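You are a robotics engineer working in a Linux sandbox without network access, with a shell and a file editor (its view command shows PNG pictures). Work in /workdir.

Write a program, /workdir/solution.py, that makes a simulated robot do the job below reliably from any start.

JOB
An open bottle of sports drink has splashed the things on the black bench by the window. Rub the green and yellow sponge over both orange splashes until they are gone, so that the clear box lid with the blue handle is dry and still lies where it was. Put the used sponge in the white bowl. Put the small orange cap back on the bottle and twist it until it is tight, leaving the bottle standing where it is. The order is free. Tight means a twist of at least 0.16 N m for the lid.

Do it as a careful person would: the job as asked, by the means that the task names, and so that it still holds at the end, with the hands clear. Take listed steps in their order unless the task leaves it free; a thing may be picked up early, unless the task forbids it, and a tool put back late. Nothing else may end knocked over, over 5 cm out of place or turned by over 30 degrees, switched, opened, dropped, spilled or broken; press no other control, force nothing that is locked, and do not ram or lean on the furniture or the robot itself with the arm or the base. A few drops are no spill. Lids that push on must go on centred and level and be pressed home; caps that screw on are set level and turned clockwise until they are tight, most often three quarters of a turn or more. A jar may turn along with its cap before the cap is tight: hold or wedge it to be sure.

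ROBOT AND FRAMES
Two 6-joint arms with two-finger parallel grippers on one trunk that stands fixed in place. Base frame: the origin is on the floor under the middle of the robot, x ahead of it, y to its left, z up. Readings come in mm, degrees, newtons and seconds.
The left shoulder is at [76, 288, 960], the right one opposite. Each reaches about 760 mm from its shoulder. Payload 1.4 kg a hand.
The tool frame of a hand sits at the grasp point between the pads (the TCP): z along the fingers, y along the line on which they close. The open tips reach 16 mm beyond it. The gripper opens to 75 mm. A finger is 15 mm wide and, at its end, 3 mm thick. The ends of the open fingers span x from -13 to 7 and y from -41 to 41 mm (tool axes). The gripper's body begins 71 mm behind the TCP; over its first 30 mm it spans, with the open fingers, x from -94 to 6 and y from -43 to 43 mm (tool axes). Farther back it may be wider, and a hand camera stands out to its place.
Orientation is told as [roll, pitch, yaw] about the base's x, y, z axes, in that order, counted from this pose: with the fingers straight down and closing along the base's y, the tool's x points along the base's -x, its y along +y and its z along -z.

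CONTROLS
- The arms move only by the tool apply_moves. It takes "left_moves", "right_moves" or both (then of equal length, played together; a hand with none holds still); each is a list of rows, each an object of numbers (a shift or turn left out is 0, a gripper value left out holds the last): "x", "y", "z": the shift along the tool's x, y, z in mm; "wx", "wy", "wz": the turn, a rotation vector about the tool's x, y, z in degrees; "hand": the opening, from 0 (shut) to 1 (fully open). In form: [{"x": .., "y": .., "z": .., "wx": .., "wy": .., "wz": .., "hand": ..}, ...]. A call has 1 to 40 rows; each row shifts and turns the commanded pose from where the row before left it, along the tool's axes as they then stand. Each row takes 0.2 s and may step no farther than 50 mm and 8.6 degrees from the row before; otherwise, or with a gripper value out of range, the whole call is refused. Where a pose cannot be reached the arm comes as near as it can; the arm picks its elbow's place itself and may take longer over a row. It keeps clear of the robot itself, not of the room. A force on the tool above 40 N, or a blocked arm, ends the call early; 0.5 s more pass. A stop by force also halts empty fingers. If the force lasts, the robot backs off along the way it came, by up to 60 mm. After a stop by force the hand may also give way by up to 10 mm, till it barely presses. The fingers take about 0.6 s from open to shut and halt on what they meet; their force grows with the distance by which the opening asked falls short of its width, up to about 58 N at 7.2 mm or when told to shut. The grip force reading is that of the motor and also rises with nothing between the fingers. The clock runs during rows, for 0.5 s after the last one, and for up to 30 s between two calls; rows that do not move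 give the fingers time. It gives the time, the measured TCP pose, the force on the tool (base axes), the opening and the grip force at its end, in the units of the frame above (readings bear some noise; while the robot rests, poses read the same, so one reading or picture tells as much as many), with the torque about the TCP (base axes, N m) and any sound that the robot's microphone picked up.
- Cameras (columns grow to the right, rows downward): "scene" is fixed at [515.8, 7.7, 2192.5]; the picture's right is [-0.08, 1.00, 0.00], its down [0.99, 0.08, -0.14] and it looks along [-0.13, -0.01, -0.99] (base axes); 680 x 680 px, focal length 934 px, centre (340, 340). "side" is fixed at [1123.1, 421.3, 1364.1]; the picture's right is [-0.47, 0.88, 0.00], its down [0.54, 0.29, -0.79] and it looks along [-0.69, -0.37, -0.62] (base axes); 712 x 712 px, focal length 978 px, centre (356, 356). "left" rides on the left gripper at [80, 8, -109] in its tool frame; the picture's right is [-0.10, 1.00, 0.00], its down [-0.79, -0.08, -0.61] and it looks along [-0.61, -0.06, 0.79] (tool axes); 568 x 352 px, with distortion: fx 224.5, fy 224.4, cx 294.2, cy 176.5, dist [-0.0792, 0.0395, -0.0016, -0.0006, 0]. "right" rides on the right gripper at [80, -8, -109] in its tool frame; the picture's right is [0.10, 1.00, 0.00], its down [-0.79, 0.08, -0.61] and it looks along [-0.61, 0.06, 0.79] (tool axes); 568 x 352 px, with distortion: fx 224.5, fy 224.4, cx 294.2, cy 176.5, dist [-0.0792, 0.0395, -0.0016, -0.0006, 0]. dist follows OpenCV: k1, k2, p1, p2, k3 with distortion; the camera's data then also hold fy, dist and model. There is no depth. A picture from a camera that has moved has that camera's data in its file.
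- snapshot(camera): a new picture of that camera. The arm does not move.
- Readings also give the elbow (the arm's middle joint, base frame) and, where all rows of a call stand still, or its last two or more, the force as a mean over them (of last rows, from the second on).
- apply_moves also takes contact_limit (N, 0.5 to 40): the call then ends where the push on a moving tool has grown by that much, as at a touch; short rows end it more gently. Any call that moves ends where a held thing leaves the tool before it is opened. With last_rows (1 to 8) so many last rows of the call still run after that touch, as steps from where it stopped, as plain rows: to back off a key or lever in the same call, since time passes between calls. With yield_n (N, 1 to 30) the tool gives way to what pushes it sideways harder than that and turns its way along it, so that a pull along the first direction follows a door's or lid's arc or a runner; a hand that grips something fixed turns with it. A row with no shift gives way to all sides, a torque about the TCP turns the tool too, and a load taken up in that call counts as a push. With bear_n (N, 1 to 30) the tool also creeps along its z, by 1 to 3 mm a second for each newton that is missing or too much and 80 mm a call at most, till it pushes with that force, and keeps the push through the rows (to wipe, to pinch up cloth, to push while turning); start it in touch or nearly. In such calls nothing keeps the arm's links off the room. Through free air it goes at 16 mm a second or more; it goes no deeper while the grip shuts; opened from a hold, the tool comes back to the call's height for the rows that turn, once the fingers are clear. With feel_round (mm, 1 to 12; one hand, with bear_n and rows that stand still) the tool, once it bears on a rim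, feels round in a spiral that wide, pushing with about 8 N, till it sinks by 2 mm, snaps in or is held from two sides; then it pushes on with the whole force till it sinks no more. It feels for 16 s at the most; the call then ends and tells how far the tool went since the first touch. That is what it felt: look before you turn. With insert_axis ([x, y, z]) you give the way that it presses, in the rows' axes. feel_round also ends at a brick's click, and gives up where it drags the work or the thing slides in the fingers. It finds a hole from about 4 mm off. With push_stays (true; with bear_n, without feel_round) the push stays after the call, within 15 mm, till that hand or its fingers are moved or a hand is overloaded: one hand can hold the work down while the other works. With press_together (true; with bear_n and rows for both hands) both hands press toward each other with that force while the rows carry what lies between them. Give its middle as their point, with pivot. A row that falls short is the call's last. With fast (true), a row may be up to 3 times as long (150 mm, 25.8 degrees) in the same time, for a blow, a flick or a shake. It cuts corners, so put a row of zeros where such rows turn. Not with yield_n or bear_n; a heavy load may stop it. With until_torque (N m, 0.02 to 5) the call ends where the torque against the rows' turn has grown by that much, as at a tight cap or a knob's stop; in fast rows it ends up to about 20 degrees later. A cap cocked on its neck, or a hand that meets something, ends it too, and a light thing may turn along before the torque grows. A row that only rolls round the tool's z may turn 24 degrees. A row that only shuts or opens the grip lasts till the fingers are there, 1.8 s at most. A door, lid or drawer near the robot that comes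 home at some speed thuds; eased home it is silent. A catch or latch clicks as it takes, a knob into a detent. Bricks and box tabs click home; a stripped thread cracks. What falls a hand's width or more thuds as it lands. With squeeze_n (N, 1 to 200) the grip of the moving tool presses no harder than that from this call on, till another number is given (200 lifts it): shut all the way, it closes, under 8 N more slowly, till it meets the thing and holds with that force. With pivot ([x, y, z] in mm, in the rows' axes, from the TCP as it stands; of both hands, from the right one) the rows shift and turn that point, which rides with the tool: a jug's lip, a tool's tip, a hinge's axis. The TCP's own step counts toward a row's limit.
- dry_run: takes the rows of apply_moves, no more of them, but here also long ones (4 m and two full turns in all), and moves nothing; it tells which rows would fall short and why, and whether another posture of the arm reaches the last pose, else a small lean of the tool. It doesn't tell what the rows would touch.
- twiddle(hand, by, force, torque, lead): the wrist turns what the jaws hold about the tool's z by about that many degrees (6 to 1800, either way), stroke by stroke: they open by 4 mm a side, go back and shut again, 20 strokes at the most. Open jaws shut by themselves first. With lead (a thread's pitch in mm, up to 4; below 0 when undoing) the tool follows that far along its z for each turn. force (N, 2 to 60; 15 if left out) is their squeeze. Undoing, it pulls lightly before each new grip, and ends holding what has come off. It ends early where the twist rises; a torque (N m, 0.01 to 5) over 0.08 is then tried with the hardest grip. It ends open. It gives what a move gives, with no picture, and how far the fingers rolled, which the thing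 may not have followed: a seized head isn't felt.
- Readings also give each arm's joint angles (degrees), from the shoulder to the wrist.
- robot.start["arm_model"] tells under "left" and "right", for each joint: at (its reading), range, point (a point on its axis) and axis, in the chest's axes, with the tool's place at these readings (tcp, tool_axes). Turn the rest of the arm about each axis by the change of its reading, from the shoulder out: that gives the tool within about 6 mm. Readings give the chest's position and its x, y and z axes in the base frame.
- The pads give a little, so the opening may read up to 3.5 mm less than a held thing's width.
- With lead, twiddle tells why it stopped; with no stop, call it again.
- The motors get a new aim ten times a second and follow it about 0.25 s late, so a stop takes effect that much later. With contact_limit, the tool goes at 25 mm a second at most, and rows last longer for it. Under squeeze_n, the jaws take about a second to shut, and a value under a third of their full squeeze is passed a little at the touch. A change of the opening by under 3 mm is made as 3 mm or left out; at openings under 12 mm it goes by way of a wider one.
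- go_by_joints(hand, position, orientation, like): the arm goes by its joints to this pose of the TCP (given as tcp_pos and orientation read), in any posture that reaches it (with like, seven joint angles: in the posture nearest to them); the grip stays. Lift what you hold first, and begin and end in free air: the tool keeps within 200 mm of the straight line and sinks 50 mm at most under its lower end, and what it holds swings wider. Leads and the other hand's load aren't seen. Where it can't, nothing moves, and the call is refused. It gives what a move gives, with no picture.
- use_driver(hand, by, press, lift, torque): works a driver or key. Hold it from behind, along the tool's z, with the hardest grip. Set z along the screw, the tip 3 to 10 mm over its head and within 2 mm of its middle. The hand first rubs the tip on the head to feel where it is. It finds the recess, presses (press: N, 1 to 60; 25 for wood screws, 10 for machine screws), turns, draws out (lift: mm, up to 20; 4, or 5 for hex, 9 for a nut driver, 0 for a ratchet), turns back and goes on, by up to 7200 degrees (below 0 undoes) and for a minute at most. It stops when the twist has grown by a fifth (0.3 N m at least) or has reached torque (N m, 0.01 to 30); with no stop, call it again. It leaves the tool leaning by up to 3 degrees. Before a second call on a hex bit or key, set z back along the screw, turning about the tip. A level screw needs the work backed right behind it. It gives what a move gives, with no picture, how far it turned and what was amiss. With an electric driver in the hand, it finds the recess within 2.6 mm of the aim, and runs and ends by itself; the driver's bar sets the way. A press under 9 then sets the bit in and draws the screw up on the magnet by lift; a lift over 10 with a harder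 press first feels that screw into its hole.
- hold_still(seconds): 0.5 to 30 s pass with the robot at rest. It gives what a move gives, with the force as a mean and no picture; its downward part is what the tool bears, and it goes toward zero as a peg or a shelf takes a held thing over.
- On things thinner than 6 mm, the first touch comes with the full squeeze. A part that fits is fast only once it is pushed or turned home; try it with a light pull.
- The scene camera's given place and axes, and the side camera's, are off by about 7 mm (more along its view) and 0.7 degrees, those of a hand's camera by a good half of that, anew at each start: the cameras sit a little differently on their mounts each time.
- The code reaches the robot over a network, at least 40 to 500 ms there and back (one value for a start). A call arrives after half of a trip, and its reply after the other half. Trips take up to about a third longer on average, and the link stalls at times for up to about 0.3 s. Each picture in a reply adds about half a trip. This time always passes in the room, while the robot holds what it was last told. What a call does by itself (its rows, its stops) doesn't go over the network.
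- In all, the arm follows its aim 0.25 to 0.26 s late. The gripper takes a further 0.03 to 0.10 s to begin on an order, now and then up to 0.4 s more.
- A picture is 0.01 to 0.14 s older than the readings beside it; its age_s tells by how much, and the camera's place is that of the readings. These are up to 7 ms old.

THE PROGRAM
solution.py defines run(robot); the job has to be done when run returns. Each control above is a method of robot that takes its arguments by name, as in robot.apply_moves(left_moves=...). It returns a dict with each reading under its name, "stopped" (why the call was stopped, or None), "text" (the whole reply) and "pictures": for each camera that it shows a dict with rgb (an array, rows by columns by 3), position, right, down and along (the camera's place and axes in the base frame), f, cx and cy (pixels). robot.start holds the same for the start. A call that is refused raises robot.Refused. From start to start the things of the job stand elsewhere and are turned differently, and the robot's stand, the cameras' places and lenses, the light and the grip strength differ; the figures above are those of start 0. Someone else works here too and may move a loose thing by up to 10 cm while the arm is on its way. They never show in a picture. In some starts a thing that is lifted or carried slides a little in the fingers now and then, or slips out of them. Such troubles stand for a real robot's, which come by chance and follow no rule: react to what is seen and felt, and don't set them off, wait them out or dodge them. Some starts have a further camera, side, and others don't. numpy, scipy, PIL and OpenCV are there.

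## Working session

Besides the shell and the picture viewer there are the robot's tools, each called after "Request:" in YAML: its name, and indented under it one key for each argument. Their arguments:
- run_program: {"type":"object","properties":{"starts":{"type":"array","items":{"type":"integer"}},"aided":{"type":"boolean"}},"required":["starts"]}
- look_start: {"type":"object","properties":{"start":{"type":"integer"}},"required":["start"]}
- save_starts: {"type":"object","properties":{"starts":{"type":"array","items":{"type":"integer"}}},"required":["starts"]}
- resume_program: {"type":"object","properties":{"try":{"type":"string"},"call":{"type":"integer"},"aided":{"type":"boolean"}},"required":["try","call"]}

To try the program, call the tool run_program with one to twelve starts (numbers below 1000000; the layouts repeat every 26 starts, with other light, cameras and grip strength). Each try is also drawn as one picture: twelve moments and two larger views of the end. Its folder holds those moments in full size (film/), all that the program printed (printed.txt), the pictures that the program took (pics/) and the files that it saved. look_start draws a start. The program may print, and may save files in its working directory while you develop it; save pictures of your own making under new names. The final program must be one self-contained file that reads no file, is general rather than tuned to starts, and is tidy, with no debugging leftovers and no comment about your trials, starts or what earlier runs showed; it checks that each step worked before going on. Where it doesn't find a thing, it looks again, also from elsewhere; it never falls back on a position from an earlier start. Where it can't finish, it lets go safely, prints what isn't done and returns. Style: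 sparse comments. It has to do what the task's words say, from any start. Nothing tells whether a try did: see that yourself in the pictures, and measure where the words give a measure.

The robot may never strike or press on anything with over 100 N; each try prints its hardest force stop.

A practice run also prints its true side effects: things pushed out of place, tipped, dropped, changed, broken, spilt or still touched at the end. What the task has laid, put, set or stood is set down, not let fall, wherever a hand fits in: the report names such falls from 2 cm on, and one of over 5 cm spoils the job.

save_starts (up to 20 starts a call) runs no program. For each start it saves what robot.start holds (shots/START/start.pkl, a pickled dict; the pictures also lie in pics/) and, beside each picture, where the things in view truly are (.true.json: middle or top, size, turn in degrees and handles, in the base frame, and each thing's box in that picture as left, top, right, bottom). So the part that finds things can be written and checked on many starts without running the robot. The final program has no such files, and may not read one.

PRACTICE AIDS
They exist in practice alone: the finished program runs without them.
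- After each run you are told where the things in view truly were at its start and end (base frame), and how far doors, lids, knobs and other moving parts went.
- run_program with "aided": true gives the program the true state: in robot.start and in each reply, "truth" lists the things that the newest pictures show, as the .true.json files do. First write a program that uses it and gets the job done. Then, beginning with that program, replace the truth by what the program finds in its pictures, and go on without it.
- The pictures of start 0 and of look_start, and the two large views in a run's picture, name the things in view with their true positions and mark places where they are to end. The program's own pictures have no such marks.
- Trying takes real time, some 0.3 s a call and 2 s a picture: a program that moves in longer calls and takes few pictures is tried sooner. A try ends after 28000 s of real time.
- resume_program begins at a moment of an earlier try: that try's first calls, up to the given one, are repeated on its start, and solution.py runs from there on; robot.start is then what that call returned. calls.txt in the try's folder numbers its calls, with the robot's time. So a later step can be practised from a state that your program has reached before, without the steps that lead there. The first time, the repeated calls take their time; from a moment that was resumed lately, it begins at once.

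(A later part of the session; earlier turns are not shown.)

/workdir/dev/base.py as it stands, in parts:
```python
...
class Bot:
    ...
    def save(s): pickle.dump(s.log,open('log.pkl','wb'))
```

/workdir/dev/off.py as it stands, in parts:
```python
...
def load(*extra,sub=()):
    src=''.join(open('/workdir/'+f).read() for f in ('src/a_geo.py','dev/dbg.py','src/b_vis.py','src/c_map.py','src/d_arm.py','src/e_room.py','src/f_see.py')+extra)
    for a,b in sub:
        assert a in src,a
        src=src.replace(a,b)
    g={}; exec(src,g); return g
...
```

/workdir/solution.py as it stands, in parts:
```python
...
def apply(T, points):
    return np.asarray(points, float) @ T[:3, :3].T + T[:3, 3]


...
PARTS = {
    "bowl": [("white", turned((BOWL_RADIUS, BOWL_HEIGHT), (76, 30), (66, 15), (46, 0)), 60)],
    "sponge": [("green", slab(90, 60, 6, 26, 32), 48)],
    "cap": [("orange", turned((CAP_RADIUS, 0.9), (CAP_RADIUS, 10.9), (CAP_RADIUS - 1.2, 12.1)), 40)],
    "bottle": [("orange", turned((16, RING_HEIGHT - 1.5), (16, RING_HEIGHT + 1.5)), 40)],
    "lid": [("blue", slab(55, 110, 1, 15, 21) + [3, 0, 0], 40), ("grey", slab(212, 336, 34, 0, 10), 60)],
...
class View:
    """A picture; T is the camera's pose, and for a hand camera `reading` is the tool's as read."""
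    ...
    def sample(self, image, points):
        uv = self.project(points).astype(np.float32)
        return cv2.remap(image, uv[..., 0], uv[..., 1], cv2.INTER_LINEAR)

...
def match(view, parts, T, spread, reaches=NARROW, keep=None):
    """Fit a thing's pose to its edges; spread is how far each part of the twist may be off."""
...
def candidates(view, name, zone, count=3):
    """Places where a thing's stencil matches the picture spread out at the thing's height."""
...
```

Request:
run_program:
  starts: [456613,581312,362211,435767,355064,222049,524092,837472,976626,431228,273877,973202]

```text
start 456613: the program ran to its end; ended at 410 s after 260 calls; force stops 0; side effects: none; picture: runs/053_start456613/film.png
truly, at the start (base frame, mm): sponge middle [452.0, 90.0, 456.0]; plastic bowl middle [448.0, -61.0, 463.0], turned 94.0 degrees; orange sports drink bottle middle [367.0, -222.0, 546.0], turned -173.0 degrees; lid middle [530.0, -200.0, 447.0], turned 90.0 degrees
truly, at the end (base frame, mm): sponge middle [450.0, -59.0, 463.0]; plastic bowl middle [448.0, -61.0, 463.0], turned 94.0 degrees; orange sports drink bottle middle [364.0, -224.0, 546.0], turned -178.0 degrees; lid middle [364.0, -224.0, 650.0], turned -56.0 degrees; bench box carry handle middle [483.0, 330.0, 458.0], turned to -0.0 degrees (shut 0.0, open 92.0); box lid middle [470.0, 330.0, 447.0], turned 90.0 degrees
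truly, parts that move: bench box carry handle turns from 0 (shut) to 92 (open) degrees: -0 at the start, -0 to -0 on the way, -0 at the end; bench box left latch turns from 0 (shut) to 150 (open) degrees: 148 at the start, 148 to 148 on the way, 148 at the end; bench box right latch turns from 0 (shut) to 150 (open) degrees: 148 at the start, 148 to 148 on the way, 148 at the end
The lid is dry.
The sponge is in the bowl.
The cap is on, turned by 276 degrees and twisted with 0.25 N m.

start 581312: the program ran to its end; ended at 372 s after 257 calls; force stops 0; side effects: none; picture: runs/053_start581312/film.png
truly, at the start (base frame, mm): sponge middle [538.0, 97.0, 456.0]; plastic bowl middle [498.0, -68.0, 463.0], turned 87.0 degrees; orange sports drink bottle middle [437.0, -240.0, 546.0], turned -115.0 degrees; lid middle [530.0, -200.0, 447.0], turned 90.0 degrees; bench box carry handle middle [483.0, 330.0, 458.0], turned to -0.0 degrees (shut 0.0, open 92.0)
truly, at the end (base frame, mm): sponge middle [500.0, -69.0, 464.0]; plastic bowl middle [498.0, -68.0, 463.0], turned 87.0 degrees; orange sports drink bottle middle [432.0, -240.0, 546.0], turned -121.0 degrees; lid middle [432.0, -240.0, 650.0], turned -51.0 degrees; bench box carry handle middle [483.0, 330.0, 458.0], turned to -0.0 degrees (shut 0.0, open 92.0); box lid middle [470.0, 330.0, 447.0], turned 90.0 degrees
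truly, parts that move: bench box carry handle turns from 0 (shut) to 92 (open) degrees: -0 at the start, -0 to -0 on the way, -0 at the end; bench box left latch turns from 0 (shut) to 150 (open) degrees: 148 at the start, 148 to 148 on the way, 148 at the end; bench box right latch turns from 0 (shut) to 150 (open) degrees: 148 at the start, 148 to 148 on the way, 148 at the end
The lid is dry.
The sponge is in the bowl.
The cap is on, turned by 276 degrees and twisted with 0.29 N m.

start 362211: the program ran to its end; ended at 447 s after 290 calls; force stops 0; side effects: none; picture: runs/053_start362211/film.png
truly, at the start (base frame, mm): sponge middle [491.0, 133.0, 456.0]; plastic bowl middle [489.0, -27.0, 463.0], turned -87.0 degrees; orange sports drink bottle middle [407.0, -173.0, 546.0], turned -3.0 degrees; lid middle [530.0, -150.0, 447.0], turned 90.0 degrees
truly, at the end (base frame, mm): sponge middle [493.0, -26.0, 464.0]; plastic bowl middle [489.0, -27.0, 463.0], turned -87.0 degrees; orange sports drink bottle middle [405.0, -173.0, 546.0], turned -14.0 degrees; lid middle [405.0, -173.0, 650.0], turned -172.0 degrees; bench box carry handle middle [483.0, 380.0, 458.0], turned to -0.0 degrees (shut 0.0, open 92.0); box lid middle [470.0, 380.0, 447.0], turned 90.0 degrees
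truly, parts that move: bench box carry handle turns from 0 (shut) to 92 (open) degrees: -0 at the start, -0 to -0 on the way, -0 at the end; bench box left latch turns from 0 (shut) to 150 (open) degrees: 148 at the start, 148 to 148 on the way, 148 at the end
The lid is dry.
The sponge is in the bowl.
The cap is on, turned by 280 degrees and twisted with 0.30 N m.

start 435767: the program ran to its end; ended at 368 s after 238 calls; force stops 0; side effects: none; picture: runs/053_start435767/film.png
truly, at the start (base frame, mm): sponge middle [384.0, 141.0, 456.0]; plastic bowl middle [420.0, -10.0, 463.0], turned 90.0 degrees; orange sports drink bottle middle [365.0, -169.0, 546.0], turned -76.0 degrees; lid middle [480.0, -150.0, 447.0], turned 90.0 degrees
truly, at the end (base frame, mm): sponge middle [421.0, -9.0, 463.0]; plastic bowl middle [420.0, -10.0, 463.0], turned 90.0 degrees; orange sports drink bottle middle [361.0, -169.0, 546.0], turned -77.0 degrees; lid middle [361.0, -169.0, 650.0], turned -32.0 degrees; bench box carry handle middle [433.0, 380.0, 458.0], turned to -0.0 degrees (shut 0.0, open 92.0); box lid middle [420.0, 380.0, 447.0], turned 90.0 degrees
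truly, parts that move: bench box carry handle turns from 0 (shut) to 92 (open) degrees: -0 at the start, -0 to -0 on the way, -0 at the end; bench box right latch turns from 0 (shut) to 150 (open) degrees: 148 at the start, 148 to 148 on the way, 148 at the end; bench box left latch turns from 0 (shut) to 150 (open) degrees: 148 at the start, 148 to 148 on the way, 148 at the end
The lid is dry.
The sponge is in the bowl.
The cap is on, turned by 273 degrees and twisted with 0.22 N m.

start 355064: the program ran to its end; ended at 383 s after 244 calls; force stops 0; side effects: none; picture: runs/053_start355064/film.png
truly, at the start (base frame, mm): sponge middle [473.0, 145.0, 456.0]; plastic bowl middle [476.0, -17.0, 463.0], turned -86.0 degrees; orange sports drink bottle middle [386.0, -278.0, 546.0], turned 110.0 degrees; lid middle [480.0, -150.0, 447.0], turned 90.0 degrees
truly, at the end (base frame, mm): sponge middle [477.0, -16.0, 463.0]; plastic bowl middle [476.0, -17.0, 463.0], turned -86.0 degrees; orange sports drink bottle middle [382.0, -277.0, 546.0], turned 107.0 degrees; lid middle [382.0, -277.0, 650.0], turned 176.0 degrees; bench box carry handle middle [433.0, 380.0, 458.0], turned to -0.0 degrees (shut 0.0, open 92.0); box lid middle [420.0, 380.0, 447.0], turned 90.0 degrees
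truly, parts that move: bench box carry handle turns from 0 (shut) to 92 (open) degrees: -0 at the start, -0 to -0 on the way, -0 at the end; bench box left latch turns from 0 (shut) to 150 (open) degrees: 148 at the start, 148 to 148 on the way, 148 at the end
The lid is dry.
The sponge is in the bowl.
The cap is on, turned by 276 degrees and twisted with 0.26 N m.

start 222049: the program ran to its end; ended at 455 s after 260 calls; force stops 0; side effects: none; picture: runs/053_start222049/film.png
truly, at the start (base frame, mm): sponge middle [439.0, 28.0, 456.0]; plastic bowl middle [452.0, -124.0, 463.0], turned 172.0 degrees; orange sports drink bottle middle [406.0, -277.0, 546.0], turned -30.0 degrees; lid middle [480.0, -250.0, 447.0], turned 90.0 degrees
truly, at the end (base frame, mm): sponge middle [455.0, -123.0, 464.0]; plastic bowl middle [453.0, -125.0, 463.0], turned 172.0 degrees; orange sports drink bottle middle [403.0, -278.0, 546.0], turned -38.0 degrees; lid middle [403.0, -278.0, 650.0], turned -68.0 degrees; bench box right latch middle [247.0, 600.0, 559.0], turned to 148.0 degrees (shut 0.0, open 150.0); bench box carry handle middle [433.0, 280.0, 458.0], turned to -0.0 degrees (shut 0.0, open 92.0); box lid middle [420.0, 280.0, 447.0], turned 90.0 degrees; storage box middle [420.0, 600.0, 520.0], turned 180.0 degrees
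truly, parts that move: bench box carry handle turns from 0 (shut) to 92 (open) degrees: -0 at the start, -0 to -0 on the way, -0 at the end; bench box right latch turns from 0 (shut) to 150 (open) degrees: 148 at the start, 148 to 148 on the way, 148 at the end; bench box left latch turns from 0 (shut) to 150 (open) degrees: 148 at the start, 148 to 148 on the way, 148 at the end
The lid is dry.
The sponge is in the bowl.
The cap is on, turned by 280 degrees and twisted with 0.32 N m.

start 524092: the program ran to its end; ended at 362 s after 247 calls; force stops 0; side effects: none; picture: runs/053_start524092/film.png
truly, at the start (base frame, mm): sponge middle [427.0, 144.0, 456.0]; plastic bowl middle [470.0, -10.0, 463.0], turned 90.0 degrees; orange sports drink bottle middle [408.0, -163.0, 546.0], turned -115.0 degrees; lid middle [530.0, -150.0, 447.0], turned 90.0 degrees
truly, at the end (base frame, mm): sponge middle [469.0, -9.0, 463.0]; plastic bowl middle [470.0, -10.0, 463.0], turned 90.0 degrees; orange sports drink bottle middle [404.0, -162.0, 546.0], turned -120.0 degrees; lid middle [404.0, -162.0, 650.0], turned -116.0 degrees; bench box carry handle middle [483.0, 380.0, 458.0], turned to -0.0 degrees (shut 0.0, open 92.0); box lid middle [470.0, 380.0, 447.0], turned 90.0 degrees
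truly, parts that move: bench box carry handle turns from 0 (shut) to 92 (open) degrees: -0 at the start, -0 to -0 on the way, -0 at the end; bench box left latch turns from 0 (shut) to 150 (open) degrees: 148 at the start, 148 to 148 on the way, 148 at the end
The lid is dry.
The sponge is in the bowl.
The cap is on, turned by 275 degrees and twisted with 0.22 N m.

start 837472: the program ran to its end; ended at 460 s after 248 calls; force stops 0; side effects: none; picture: runs/053_start837472/film.png
truly, at the start (base frame, mm): sponge middle [470.0, 50.0, 456.0]; plastic bowl middle [477.0, -106.0, 463.0], turned -84.0 degrees; orange sports drink bottle middle [379.0, -306.0, 546.0], turned -130.0 degrees; lid middle [530.0, -250.0, 447.0], turned 90.0 degrees
truly, at the end (base frame, mm): sponge middle [483.0, -103.0, 464.0]; plastic bowl middle [477.0, -106.0, 463.0], turned -84.0 degrees; orange sports drink bottle middle [375.0, -305.0, 546.0], turned -132.0 degrees; lid middle [375.0, -305.0, 650.0], turned -78.0 degrees; bench box carry handle middle [483.0, 280.0, 458.0], turned to -0.0 degrees (shut 0.0, open 92.0); box lid middle [470.0, 280.0, 447.0], turned 90.0 degrees
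truly, parts that move: bench box carry handle turns from 0 (shut) to 92 (open) degrees: -0 at the start, -0 to -0 on the way, -0 at the end; bench box right latch turns from 0 (shut) to 150 (open) degrees: 148 at the start, 148 to 148 on the way, 148 at the end; bench box left latch turns from 0 (shut) to 150 (open) degrees: 148 at the start, 148 to 148 on the way, 148 at the end
The lid is dry.
The sponge is in the bowl.
The cap is on, turned by 272 degrees and twisted with 0.28 N m.

start 976626: the program ran to its end; ended at 341 s after 239 calls; force stops 0; side effects: none; picture: runs/053_start976626/film.png
truly, at the start (base frame, mm): sponge middle [563.0, 111.0, 456.0]; plastic bowl middle [448.0, -39.0, 463.0], turned 174.0 degrees; orange sports drink bottle middle [439.0, -245.0, 546.0], turned 167.0 degrees; bench box right latch middle [297.0, 650.0, 559.0], turned to 148.0 degrees (shut 0.0, open 150.0); storage box middle [470.0, 650.0, 520.0], turned 180.0 degrees; bench box carry handle middle [483.0, 330.0, 458.0], turned to -0.0 degrees (shut 0.0, open 92.0); box lid middle [470.0, 330.0, 447.0], turned 90.0 degrees; bench box left latch middle [643.0, 650.0, 559.0], turned to 148.0 degrees (shut 0.0, open 150.0); lid middle [530.0, -200.0, 447.0], turned 90.0 degrees
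truly, at the end (base frame, mm): sponge middle [450.0, -39.0, 463.0]; plastic bowl middle [448.0, -39.0, 463.0], turned 174.0 degrees; orange sports drink bottle middle [434.0, -245.0, 546.0], turned 165.0 degrees; lid middle [434.0, -245.0, 650.0], turned -78.0 degrees; bench box carry handle middle [483.0, 330.0, 458.0], turned to -0.0 degrees (shut 0.0, open 92.0); box lid middle [470.0, 330.0, 447.0], turned 90.0 degrees; bench box right latch middle [297.0, 650.0, 559.0], turned to 148.0 degrees (shut 0.0, open 150.0)
truly, parts that move: bench box right latch turns from 0 (shut) to 150 (open) degrees: 148 at the start, 148 to 148 on the way, 148 at the end; bench box carry handle turns from 0 (shut) to 92 (open) degrees: -0 at the start, -0 to -0 on the way, -0 at the end; bench box left latch turns from 0 (shut) to 150 (open) degrees: 148 at the start, 148 to 148 on the way, 148 at the end
The lid is dry.
The sponge is in the bowl.
The cap is on, turned by 274 degrees and twisted with 0.22 N m.

start 431228: the program ran to its end; ended at 364 s after 251 calls; force stops 0; side effects: none; picture: runs/053_start431228/film.png
truly, at the start (base frame, mm): sponge middle [392.0, 75.0, 456.0]; plastic bowl middle [537.0, -63.0, 463.0], turned 87.0 degrees; orange sports drink bottle middle [450.0, -250.0, 546.0], turned 146.0 degrees
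truly, at the end (base frame, mm): sponge middle [541.0, -59.0, 464.0]; plastic bowl middle [537.0, -63.0, 463.0], turned 87.0 degrees; orange sports drink bottle middle [445.0, -251.0, 546.0], turned 136.0 degrees; lid middle [445.0, -251.0, 650.0], turned -57.0 degrees; bench box carry handle middle [483.0, 330.0, 458.0], turned to -0.0 degrees (shut 0.0, open 92.0); box lid middle [470.0, 330.0, 447.0], turned 90.0 degrees
truly, parts that move: bench box carry handle turns from 0 (shut) to 92 (open) degrees: -0 at the start, -0 to -0 on the way, -0 at the end; bench box left latch turns from 0 (shut) to 150 (open) degrees: 148 at the start, 148 to 148 on the way, 148 at the end; bench box right latch turns from 0 (shut) to 150 (open) degrees: 148 at the start, 148 to 148 on the way, 148 at the end
The lid is dry.
The sponge is in the bowl.
The cap is on, turned by 282 degrees and twisted with 0.32 N m.

start 273877: the program ran to its end; ended at 416 s after 274 calls; force stops 0; side effects: none; picture: runs/053_start273877/film.png
truly, at the start (base frame, mm): sponge middle [492.0, 99.0, 456.0]; plastic bowl middle [394.0, -59.0, 463.0], turned -91.0 degrees; orange sports drink bottle middle [373.0, -312.0, 546.0], turned 81.0 degrees; lid middle [530.0, -200.0, 447.0], turned 90.0 degrees
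truly, at the end (base frame, mm): sponge middle [398.0, -61.0, 465.0]; plastic bowl middle [394.0, -59.0, 463.0], turned -92.0 degrees; orange sports drink bottle middle [370.0, -310.0, 546.0], turned 71.0 degrees; lid middle [370.0, -310.0, 650.0], turned -107.0 degrees; bench box carry handle middle [483.0, 330.0, 458.0], turned to -0.0 degrees (shut 0.0, open 92.0); box lid middle [470.0, 330.0, 447.0], turned 90.0 degrees
truly, parts that move: bench box carry handle turns from 0 (shut) to 92 (open) degrees: -0 at the start, -0 to -0 on the way, -0 at the end; bench box left latch turns from 0 (shut) to 150 (open) degrees: 148 at the start, 148 to 148 on the way, 148 at the end; bench box right latch turns from 0 (shut) to 150 (open) degrees: 148 at the start, 148 to 148 on the way, 148 at the end
The lid is dry.
The sponge is in the bowl.
The cap is on, turned by 279 degrees and twisted with 0.29 N m.

start 973202: the program ran to its end; ended at 350 s after 239 calls; force stops 0; side effects: none; picture: runs/053_start973202/film.png
truly, at the start (base frame, mm): sponge middle [440.0, 142.0, 456.0]; plastic bowl middle [458.0, -6.0, 463.0], turned -89.0 degrees; orange sports drink bottle middle [438.0, -221.0, 546.0], turned -110.0 degrees; lid middle [530.0, -150.0, 447.0], turned 90.0 degrees; bench box carry handle middle [483.0, 380.0, 458.0], turned to -0.0 degrees (shut 0.0, open 92.0); box lid middle [470.0, 380.0, 447.0], turned 90.0 degrees
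truly, at the end (base frame, mm): sponge middle [456.0, -5.0, 463.0]; plastic bowl middle [457.0, -5.0, 463.0], turned -89.0 degrees; orange sports drink bottle middle [434.0, -221.0, 546.0], turned -113.0 degrees; lid middle [434.0, -221.0, 650.0], turned -66.0 degrees; bench box carry handle middle [483.0, 380.0, 458.0], turned to -0.0 degrees (shut 0.0, open 92.0); box lid middle [470.0, 380.0, 447.0], turned 90.0 degrees
truly, parts that move: bench box carry handle turns from 0 (shut) to 92 (open) degrees: -0 at the start, -0 to -0 on the way, -0 at the end; bench box left latch turns from 0 (shut) to 150 (open) degrees: 148 at the start, 148 to 148 on the way, 148 at the end
The lid is dry.
The sponge is in the bowl.
The cap is on, turned by 270 degrees and twisted with 0.25 N m.
```

```bash
cd /workdir; cp solution.py old/final_d.py; cat > dev/t51.py <<'E'
import glob,os,json,sys
import numpy as np
from PIL import Image, ImageDraw
sys.path.insert(0,'/workdir')
import solution as S
tag=sys.argv[1]
def view(f):
    d=json.load(open(f[:-4]+'.json')); d['rgb']=np.array(Image.open(f).convert('RGB'))
    return S.View('scene',d)
ds=sorted(glob.glob(f'runs/{tag}_*'))
X,Y=np.meshgrid(np.arange(-115,115,1.0),np.arange(-180,180,1.0))
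G=np.stack([X,Y,np.full_like(X,13.)],-1)
h,w=X.shape
M=Image.new('RGB',((w+h)*3,h*4),(255,255,255))
for k,d in enumerate(ds):
    fs=sorted(glob.glob(d+'/pics/*_scene.png'))
    vs=[view(f) for f in fs[-4:]]
    best=None
    for v in vs:
        for sc,g in S.candidates(v,'lid',S.BENCH_ZONE,1):
            s=S.match(v,S.PARTS['lid'],g,np.array([2,2,8,10,10,10.]))
            if best is None or s.quality*sc>best[0]: best=(s.quality*sc,s.T)
    v=vs[-1]
    i=Image.fromarray(np.clip(v.sample(v.rgb,S.apply(best[1],G))*1.25,0,255).astype('uint8'))
    ImageDraw.Draw(i).text((4,4),d.split('start')[1],fill=(255,255,0))
    M.paste(i,((k%3)*(w+h),(k//3)*h))
    M.paste(Image.open(d+'/film.png').convert('RGB').crop((120,600,520,1000)).resize((h,h),Image.LANCZOS),((k%3)*(w+h)+w,(k//3)*h))
M.save(f'/tmp/end{tag}.png')
E
python dev/t51.py 053
```

```text
(no output)
```

View /tmp/end053.png

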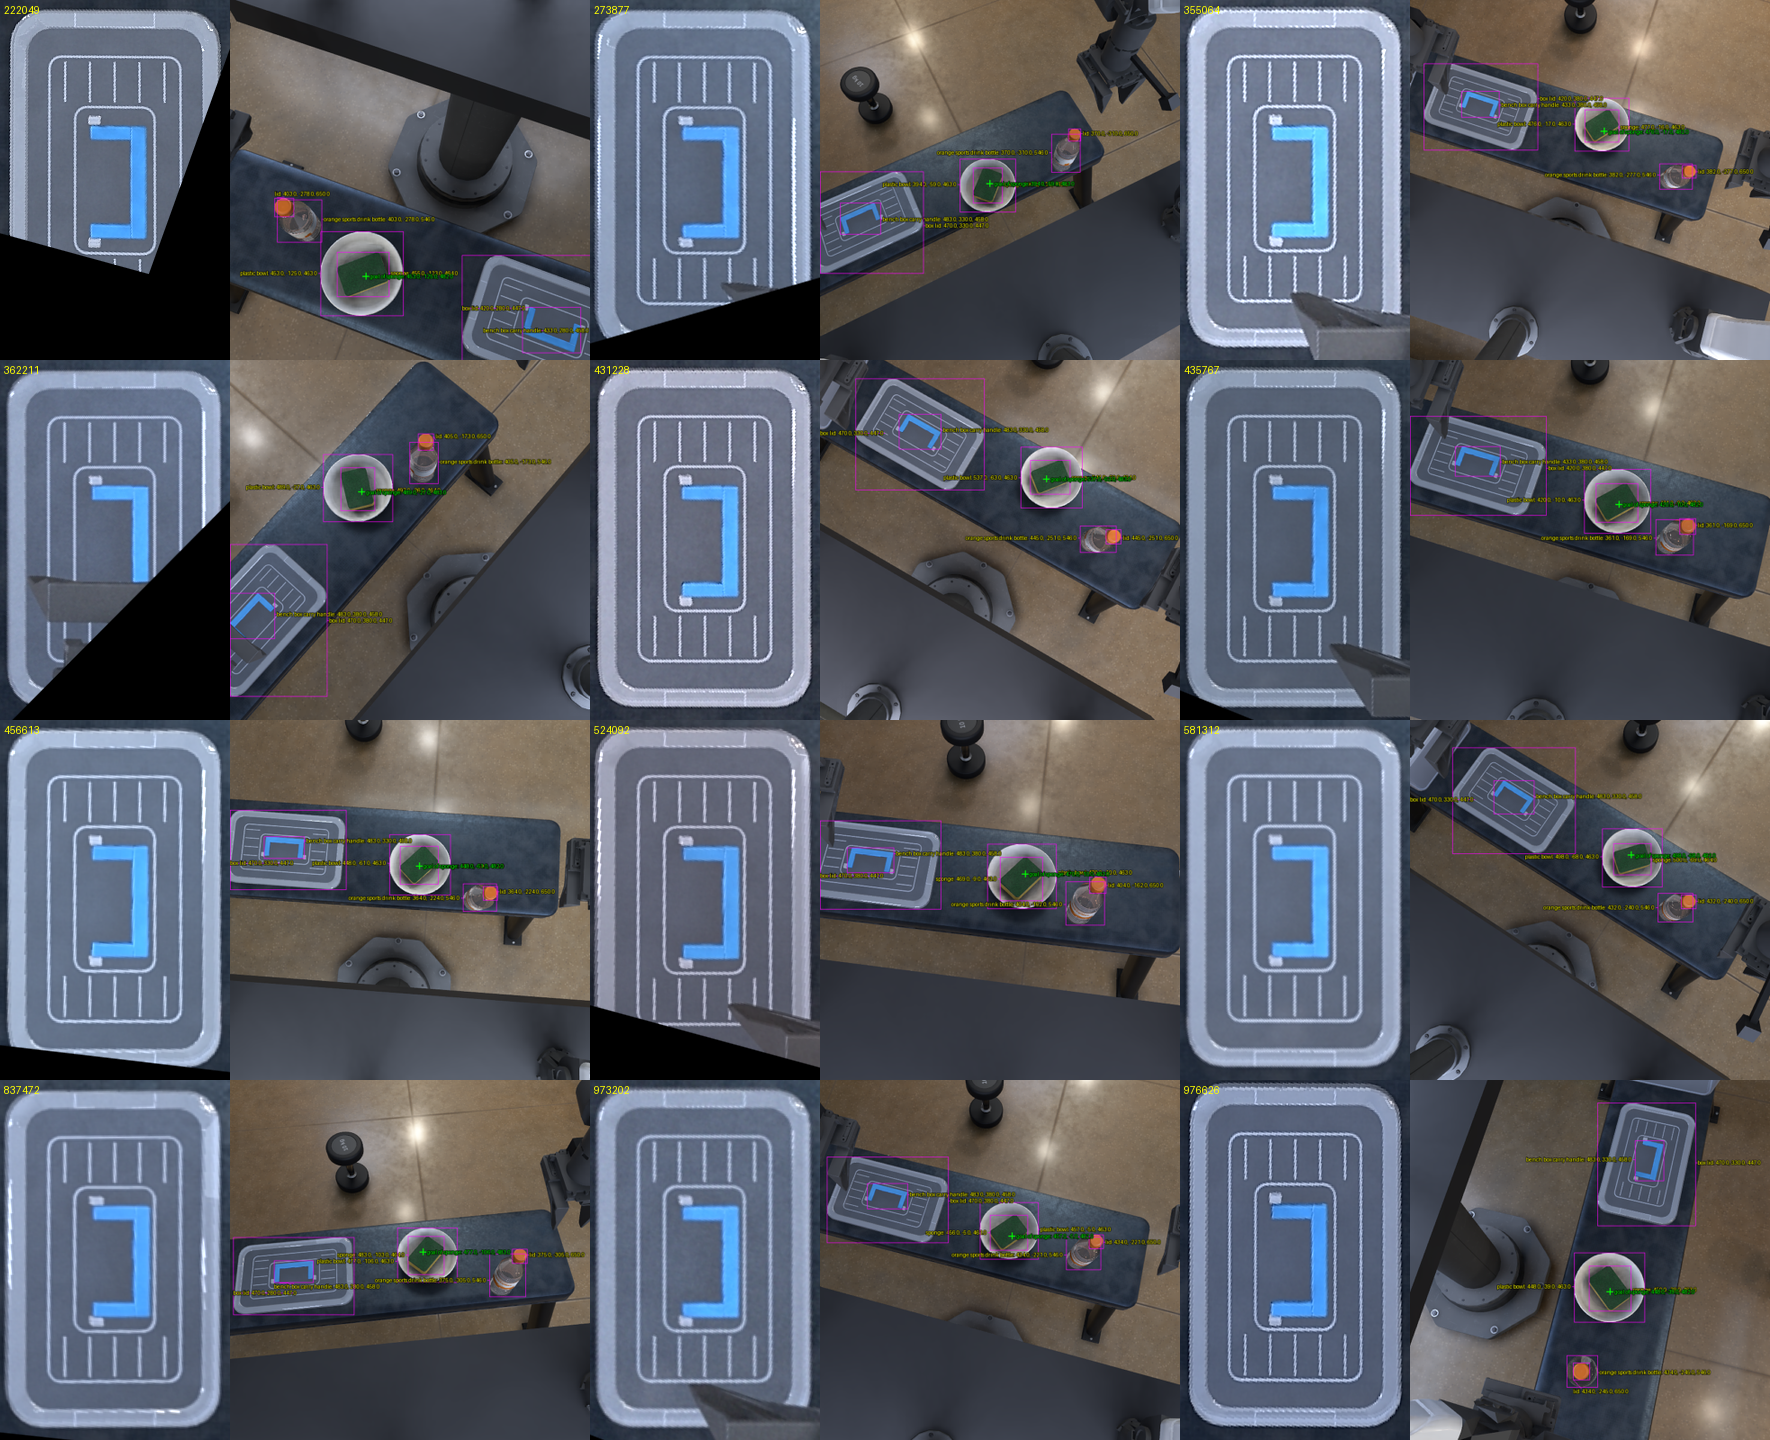

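Request:
run_program:
  starts: [879032,30159,503009,74329,873106,320218,351835,890428,688075,337599,590840,573785]

```text
start 879032: the program ran to its end; ended at 369 s after 242 calls; force stops 0; side effects: none; picture: runs/054_start879032/film.png
truly, at the start (base frame, mm): sponge middle [474.0, 90.0, 456.0]; plastic bowl middle [420.0, -60.0, 463.0], turned 90.0 degrees; orange sports drink bottle middle [384.0, -312.0, 546.0], turned 50.0 degrees; lid middle [480.0, -200.0, 447.0], turned 90.0 degrees
truly, at the end (base frame, mm): sponge middle [420.0, -59.0, 463.0]; plastic bowl middle [420.0, -60.0, 463.0], turned 90.0 degrees; orange sports drink bottle middle [379.0, -312.0, 546.0], turned 48.0 degrees; lid middle [379.0, -312.0, 650.0], turned -79.0 degrees; bench box carry handle middle [433.0, 330.0, 458.0], turned to -0.0 degrees (shut 0.0, open 92.0); box lid middle [420.0, 330.0, 447.0], turned 90.0 degrees
truly, parts that move: bench box carry handle turns from 0 (shut) to 92 (open) degrees: -0 at the start, -0 to -0 on the way, -0 at the end; bench box right latch turns from 0 (shut) to 150 (open) degrees: 148 at the start, 148 to 148 on the way, 148 at the end; bench box left latch turns from 0 (shut) to 150 (open) degrees: 148 at the start, 148 to 148 on the way, 148 at the end
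The lid is dry.
The sponge is in the bowl.
The cap is on, turned by 270 degrees and twisted with 0.30 N m.

start 30159: the program ran to its end; ended at 400 s after 256 calls; force stops 0; side effects: none; picture: runs/054_start30159/film.png
truly, at the start (base frame, mm): sponge middle [342.0, 92.0, 456.0]; plastic bowl middle [437.0, -69.0, 463.0], turned -103.0 degrees; orange sports drink bottle middle [376.0, -247.0, 546.0], turned 35.0 degrees; lid middle [480.0, -200.0, 447.0], turned 90.0 degrees; bench box carry handle middle [433.0, 330.0, 458.0], turned to -0.0 degrees (shut 0.0, open 92.0); box lid middle [420.0, 330.0, 447.0], turned 90.0 degrees
truly, at the end (base frame, mm): sponge middle [437.0, -69.0, 463.0]; plastic bowl middle [437.0, -69.0, 463.0], turned -103.0 degrees; orange sports drink bottle middle [371.0, -246.0, 546.0], turned 23.0 degrees; lid middle [372.0, -246.0, 650.0], turned -45.0 degrees; bench box carry handle middle [433.0, 330.0, 458.0], turned to -0.0 degrees (shut 0.0, open 92.0); box lid middle [420.0, 330.0, 447.0], turned 90.0 degrees
truly, parts that move: bench box carry handle turns from 0 (shut) to 92 (open) degrees: -0 at the start, -0 to -0 on the way, -0 at the end; bench box left latch turns from 0 (shut) to 150 (open) degrees: 148 at the start, 148 to 148 on the way, 148 at the end; bench box right latch turns from 0 (shut) to 150 (open) degrees: 148 at the start, 148 to 148 on the way, 148 at the end
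The lid is dry.
The sponge is in the bowl.
The cap is on, turned by 277 degrees and twisted with 0.27 N m.

start 503009: the program ran to its end; ended at 398 s after 239 calls; force stops 0; side effects: none; picture: runs/054_start503009/film.png
truly, at the start (base frame, mm): sponge middle [490.0, 57.0, 456.0]; plastic bowl middle [411.0, -113.0, 463.0], turned -169.0 degrees; orange sports drink bottle middle [395.0, -341.0, 546.0], turned -84.0 degrees; lid middle [530.0, -250.0, 447.0], turned 90.0 degrees; bench box carry handle middle [483.0, 280.0, 458.0], turned to -0.0 degrees (shut 0.0, open 92.0); box lid middle [470.0, 280.0, 447.0], turned 90.0 degrees
truly, at the end (base frame, mm): sponge middle [413.0, -113.0, 463.0]; plastic bowl middle [411.0, -113.0, 463.0], turned -169.0 degrees; orange sports drink bottle middle [390.0, -340.0, 546.0], turned -90.0 degrees; lid middle [390.0, -340.0, 650.0], turned -105.0 degrees; bench box carry handle middle [483.0, 280.0, 458.0], turned to -0.0 degrees (shut 0.0, open 92.0); box lid middle [470.0, 280.0, 447.0], turned 90.0 degrees
truly, parts that move: bench box carry handle turns from 0 (shut) to 92 (open) degrees: -0 at the start, -0 to -0 on the way, -0 at the end; bench box right latch turns from 0 (shut) to 150 (open) degrees: 148 at the start, 148 to 148 on the way, 148 at the end; bench box left latch turns from 0 (shut) to 150 (open) degrees: 148 at the start, 148 to 148 on the way, 148 at the end
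The lid is dry.
The sponge is in the bowl.
The cap is on, turned by 273 degrees and twisted with 0.28 N m.

start 74329: the program ran to its end; ended at 470 s after 301 calls; force stops 0; side effects: none; picture: runs/054_start74329/film.png
truly, at the start (base frame, mm): sponge middle [548.0, 141.0, 456.0]; plastic bowl middle [470.0, -10.0, 463.0], turned 90.0 degrees; orange sports drink bottle middle [386.0, -240.0, 546.0], turned -110.0 degrees; lid middle [530.0, -150.0, 447.0], turned 90.0 degrees; bench box carry handle middle [483.0, 380.0, 458.0], turned to -0.0 degrees (shut 0.0, open 92.0); box lid middle [470.0, 380.0, 447.0], turned 90.0 degrees
truly, at the end (base frame, mm): sponge middle [475.0, -8.0, 464.0]; plastic bowl middle [470.0, -10.0, 463.0], turned 90.0 degrees; orange sports drink bottle middle [383.0, -241.0, 546.0], turned -116.0 degrees; lid middle [383.0, -241.0, 650.0], turned -117.0 degrees; bench box carry handle middle [483.0, 380.0, 458.0], turned to -0.0 degrees (shut 0.0, open 92.0); box lid middle [470.0, 380.0, 447.0], turned 90.0 degrees
truly, parts that move: bench box carry handle turns from 0 (shut) to 92 (open) degrees: -0 at the start, -0 to -0 on the way, -0 at the end; bench box left latch turns from 0 (shut) to 150 (open) degrees: 148 at the start, 148 to 148 on the way, 148 at the end
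The lid is dry.
The sponge is in the bowl.
The cap is on, turned by 275 degrees and twisted with 0.25 N m.

start 873106: the program ran to its end; ended at 395 s after 257 calls; force stops 0; side effects: none; picture: runs/054_start873106/film.png
truly, at the start (base frame, mm): sponge middle [398.0, 100.0, 456.0]; plastic bowl middle [446.0, -58.0, 463.0], turned 85.0 degrees; orange sports drink bottle middle [400.0, -244.0, 546.0], turned -19.0 degrees
truly, at the end (base frame, mm): sponge middle [445.0, -58.0, 463.0]; plastic bowl middle [445.0, -58.0, 463.0], turned 85.0 degrees; orange sports drink bottle middle [398.0, -242.0, 546.0], turned -29.0 degrees; lid middle [398.0, -242.0, 650.0], turned -73.0 degrees; bench box carry handle middle [483.0, 330.0, 458.0], turned to -0.0 degrees (shut 0.0, open 92.0); box lid middle [470.0, 330.0, 447.0], turned 90.0 degrees
truly, parts that move: bench box carry handle turns from 0 (shut) to 92 (open) degrees: -0 at the start, -0 to -0 on the way, -0 at the end; bench box left latch turns from 0 (shut) to 150 (open) degrees: 148 at the start, 148 to 148 on the way, 148 at the end; bench box right latch turns from 0 (shut) to 150 (open) degrees: 148 at the start, 148 to 148 on the way, 148 at the end
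The lid is dry.
The sponge is in the bowl.
The cap is on, turned by 276 degrees and twisted with 0.26 N m.

start 320218: the program ran to its end; ended at 444 s after 265 calls; force stops 0; side effects: none; picture: runs/054_start320218/film.png
truly, at the start (base frame, mm): sponge middle [447.0, 146.0, 456.0]; plastic bowl middle [441.0, -18.0, 463.0], turned 92.0 degrees; orange sports drink bottle middle [397.0, -209.0, 546.0], turned 55.0 degrees; lid middle [530.0, -150.0, 447.0], turned 90.0 degrees; bench box carry handle middle [483.0, 380.0, 458.0], turned to -0.0 degrees (shut 0.0, open 92.0); box lid middle [470.0, 380.0, 447.0], turned 90.0 degrees
truly, at the end (base frame, mm): sponge middle [447.0, -16.0, 465.0]; plastic bowl middle [441.0, -18.0, 463.0], turned 92.0 degrees; orange sports drink bottle middle [393.0, -210.0, 546.0], turned 50.0 degrees; lid middle [393.0, -210.0, 650.0], turned 121.0 degrees; bench box carry handle middle [483.0, 380.0, 458.0], turned to -0.0 degrees (shut 0.0, open 92.0); box lid middle [470.0, 380.0, 447.0], turned 90.0 degrees
truly, parts that move: bench box carry handle turns from 0 (shut) to 92 (open) degrees: -0 at the start, -0 to -0 on the way, -0 at the end; bench box left latch turns from 0 (shut) to 150 (open) degrees: 148 at the start, 148 to 148 on the way, 148 at the end
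The lid is dry.
The sponge is in the bowl.
The cap is on, turned by 273 degrees and twisted with 0.28 N m.

start 351835: the program ran to its end; ended at 475 s after 293 calls; force stops 0; side effects: none; picture: runs/054_start351835/film.png
truly, at the start (base frame, mm): sponge middle [448.0, 71.0, 456.0]; plastic bowl middle [451.0, -83.0, 463.0], turned 1.0 degrees; orange sports drink bottle middle [503.0, -317.0, 546.0], turned -159.0 degrees; lid middle [580.0, -200.0, 447.0], turned 90.0 degrees
truly, at the end (base frame, mm): sponge middle [457.0, -84.0, 464.0]; plastic bowl middle [453.0, -84.0, 463.0], turned 1.0 degrees; orange sports drink bottle middle [502.0, -314.0, 546.0], turned -171.0 degrees; lid middle [502.0, -314.0, 650.0], turned -176.0 degrees; bench box carry handle middle [533.0, 330.0, 458.0], turned to -0.0 degrees (shut 0.0, open 92.0); box lid middle [520.0, 330.0, 447.0], turned 90.0 degrees
truly, parts that move: bench box carry handle turns from 0 (shut) to 92 (open) degrees: -0 at the start, -0 to -0 on the way, -0 at the end; bench box right latch turns from 0 (shut) to 150 (open) degrees: 148 at the start, 148 to 148 on the way, 148 at the end; bench box left latch turns from 0 (shut) to 150 (open) degrees: 148 at the start, 148 to 148 on the way, 148 at the end
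The lid is dry.
The sponge is in the bowl.
The cap is on, turned by 282 degrees and twisted with 0.25 N m.

start 890428: the program ran to its end; ended at 468 s after 256 calls; force stops 0; side effects: none; picture: runs/054_start890428/film.png
truly, at the start (base frame, mm): sponge middle [553.0, 101.0, 456.0]; plastic bowl middle [513.0, -65.0, 463.0], turned -170.0 degrees; orange sports drink bottle middle [375.0, -280.0, 546.0], turned 39.0 degrees
truly, at the end (base frame, mm): sponge middle [519.0, -72.0, 464.0]; plastic bowl middle [517.0, -69.0, 463.0], turned -170.0 degrees; orange sports drink bottle middle [371.0, -281.0, 546.0], turned 30.0 degrees; lid middle [371.0, -281.0, 650.0], turned -113.0 degrees; bench box carry handle middle [483.0, 330.0, 458.0], turned to -0.0 degrees (shut 0.0, open 92.0); box lid middle [470.0, 330.0, 447.0], turned 90.0 degrees
truly, parts that move: bench box carry handle turns from 0 (shut) to 92 (open) degrees: -0 at the start, -0 to -0 on the way, -0 at the end; bench box left latch turns from 0 (shut) to 150 (open) degrees: 148 at the start, 148 to 148 on the way, 148 at the end; bench box right latch turns from 0 (shut) to 150 (open) degrees: 148 at the start, 148 to 148 on the way, 148 at the end
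The lid is dry.
The sponge is in the bowl.
The cap is on, turned by 279 degrees and twisted with 0.30 N m.

start 688075: the program ran to its end; ended at 454 s after 261 calls; force stops 0; side effects: none; picture: runs/054_start688075/film.png
truly, at the start (base frame, mm): sponge middle [510.0, 99.0, 456.0]; plastic bowl middle [478.0, -50.0, 463.0], turned 176.0 degrees; orange sports drink bottle middle [381.0, -296.0, 546.0], turned -94.0 degrees
truly, at the end (base frame, mm): sponge middle [476.0, -51.0, 463.0]; plastic bowl middle [478.0, -50.0, 463.0], turned 176.0 degrees; orange sports drink bottle middle [376.0, -297.0, 546.0], turned -102.0 degrees; lid middle [376.0, -297.0, 650.0], turned -102.0 degrees; bench box carry handle middle [483.0, 330.0, 458.0], turned to -0.0 degrees (shut 0.0, open 92.0); box lid middle [470.0, 330.0, 447.0], turned 90.0 degrees
truly, parts that move: bench box carry handle turns from 0 (shut) to 92 (open) degrees: -0 at the start, -0 to -0 on the way, -0 at the end; bench box left latch turns from 0 (shut) to 150 (open) degrees: 148 at the start, 148 to 148 on the way, 148 at the end; bench box right latch turns from 0 (shut) to 150 (open) degrees: 148 at the start, 148 to 148 on the way, 148 at the end
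The lid is dry.
The sponge is in the bowl.
The cap is on, turned by 282 degrees and twisted with 0.25 N m.

start 337599: the program ran to its end; ended at 454 s after 289 calls; force stops 0; side effects: none; picture: runs/054_start337599/film.png
truly, at the start (base frame, mm): sponge middle [482.0, 151.0, 456.0]; plastic bowl middle [494.0, -2.0, 463.0], turned -90.0 degrees; orange sports drink bottle middle [425.0, -253.0, 546.0], turned -119.0 degrees; lid middle [530.0, -150.0, 447.0], turned 90.0 degrees
truly, at the end (base frame, mm): sponge middle [495.0, -2.0, 463.0]; plastic bowl middle [495.0, -3.0, 463.0], turned -90.0 degrees; orange sports drink bottle middle [421.0, -252.0, 546.0], turned -130.0 degrees; lid middle [421.0, -252.0, 650.0], turned -83.0 degrees; bench box carry handle middle [483.0, 380.0, 458.0], turned to -0.0 degrees (shut 0.0, open 92.0); box lid middle [470.0, 380.0, 447.0], turned 90.0 degrees
truly, parts that move: bench box carry handle turns from 0 (shut) to 92 (open) degrees: -0 at the start, -0 to -0 on the way, -0 at the end; bench box left latch turns from 0 (shut) to 150 (open) degrees: 148 at the start, 148 to 148 on the way, 148 at the end
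The lid is dry.
The sponge is in the bowl.
The cap is on, turned by 279 degrees and twisted with 0.31 N m.

start 590840: the program ran to its end; ended at 380 s after 260 calls; force stops 0; side effects: none; picture: runs/054_start590840/film.png
truly, at the start (base frame, mm): sponge middle [395.0, 55.0, 456.0]; plastic bowl middle [435.0, -116.0, 463.0], turned 12.0 degrees; orange sports drink bottle middle [437.0, -364.0, 546.0], turned -129.0 degrees; lid middle [530.0, -250.0, 447.0], turned 90.0 degrees
truly, at the end (base frame, mm): sponge middle [436.0, -115.0, 463.0]; plastic bowl middle [435.0, -116.0, 463.0], turned 12.0 degrees; orange sports drink bottle middle [437.0, -357.0, 546.0], turned -152.0 degrees; lid middle [437.0, -357.0, 650.0], turned -126.0 degrees; bench box carry handle middle [483.0, 280.0, 458.0], turned to -0.0 degrees (shut 0.0, open 92.0); box lid middle [470.0, 280.0, 447.0], turned 90.0 degrees
truly, parts that move: bench box carry handle turns from 0 (shut) to 92 (open) degrees: -0 at the start, -0 to -0 on the way, -0 at the end; bench box right latch turns from 0 (shut) to 150 (open) degrees: 148 at the start, 148 to 148 on the way, 148 at the end; bench box left latch turns from 0 (shut) to 150 (open) degrees: 148 at the start, 148 to 148 on the way, 148 at the end
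The lid is dry.
The sponge is in the bowl.
The cap is on, turned by 293 degrees and twisted with 0.25 N m.

start 573785: the program ran to its end; ended at 426 s after 247 calls; force stops 0; side effects: none; picture: runs/054_start573785/film.png
truly, at the start (base frame, mm): sponge middle [491.0, 99.0, 456.0]; plastic bowl middle [388.0, -64.0, 463.0], turned -87.0 degrees; orange sports drink bottle middle [358.0, -225.0, 546.0], turned -31.0 degrees; bench box carry handle middle [433.0, 330.0, 458.0], turned to -0.0 degrees (shut 0.0, open 92.0); box lid middle [420.0, 330.0, 447.0], turned 90.0 degrees; lid middle [480.0, -200.0, 447.0], turned 90.0 degrees
truly, at the end (base frame, mm): sponge middle [389.0, -63.0, 463.0]; plastic bowl middle [388.0, -64.0, 463.0], turned -87.0 degrees; orange sports drink bottle middle [355.0, -225.0, 546.0], turned -36.0 degrees; lid middle [355.0, -225.0, 650.0], turned -56.0 degrees; bench box carry handle middle [433.0, 330.0, 458.0], turned to -0.0 degrees (shut 0.0, open 92.0); box lid middle [420.0, 330.0, 447.0], turned 90.0 degrees
truly, parts that move: bench box carry handle turns from 0 (shut) to 92 (open) degrees: -0 at the start, -0 to -0 on the way, -0 at the end; bench box right latch turns from 0 (shut) to 150 (open) degrees: 148 at the start, 148 to 148 on the way, 148 at the end; bench box left latch turns from 0 (shut) to 150 (open) degrees: 148 at the start, 148 to 148 on the way, 148 at the end
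Interrupted: the hand is not where it was sent.
The lid is dry.
The sponge is in the bowl.
The cap is on, turned by 275 degrees and twisted with 0.25 N m.
```

```bash
cd /workdir; python dev/t51.py 054; grep -n -B8 -A8 "hold_still" runs/054_start573785/calls.txt; ls runs/054_start573785/pics/*.png | xargs -n1 basename | tr '\n' ' '; ls runs/054_start573785/film
```

```text
74-74 137.6 s snapshot
75-75 140.1 s apply_moves
76-76 141.5 s apply_moves
77-77 142.9 s apply_moves
78-78 144.4 s apply_moves
79-79 145.8 s apply_moves
80-80 147.3 s apply_moves
81-81 152.6 s apply_moves
82:82 154.0 s hold_still
83-83 155.1 s go_by_joints
84-84 157.7 s apply_moves
85-85 158.1 s snapshot
86-86 158.8 s snapshot
87-87 160.3 s apply_moves
88-88 162.7 s apply_moves
89-89 164.0 s apply_moves
90-90 164.3 s snapshot
000_left.png 000_right.png 000_scene.png 000_side.png 005_left.png 007_left.png 011_left.png 014_left.png 017_left.png 019_left.png 020_left.png 022_scene.png 024_left.png 025_scene.png 029_left.png 031_left.png 040_left.png 054_left.png 055_scene.png 057_left.png 069_left.png 082_left.png 093_left.png 106_left.png 107_scene.png 111_left.png 112_scene.png 116_left.png 129_left.png 135_right.png 137_right.png 141_right.png 143_right.png 146_right.png 148_right.png 149_right.png 150_scene.png 153_right.png 155_right.png 162_right.png 167_right.png 172_right.png 175_right.png 177_right.png 179_right.png 186_right.png 197_right.png 235_right.png 237_right.png 264_right.png 266_right.png 282_right.png 00_0s.png
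01_25s.png
02_41s.png
03_67s.png
04_88s.png
05_114s.png
06_153s.png
07_186s.png
08_227s.png
09_284s.png
10_352s.png
11_426s.png
```

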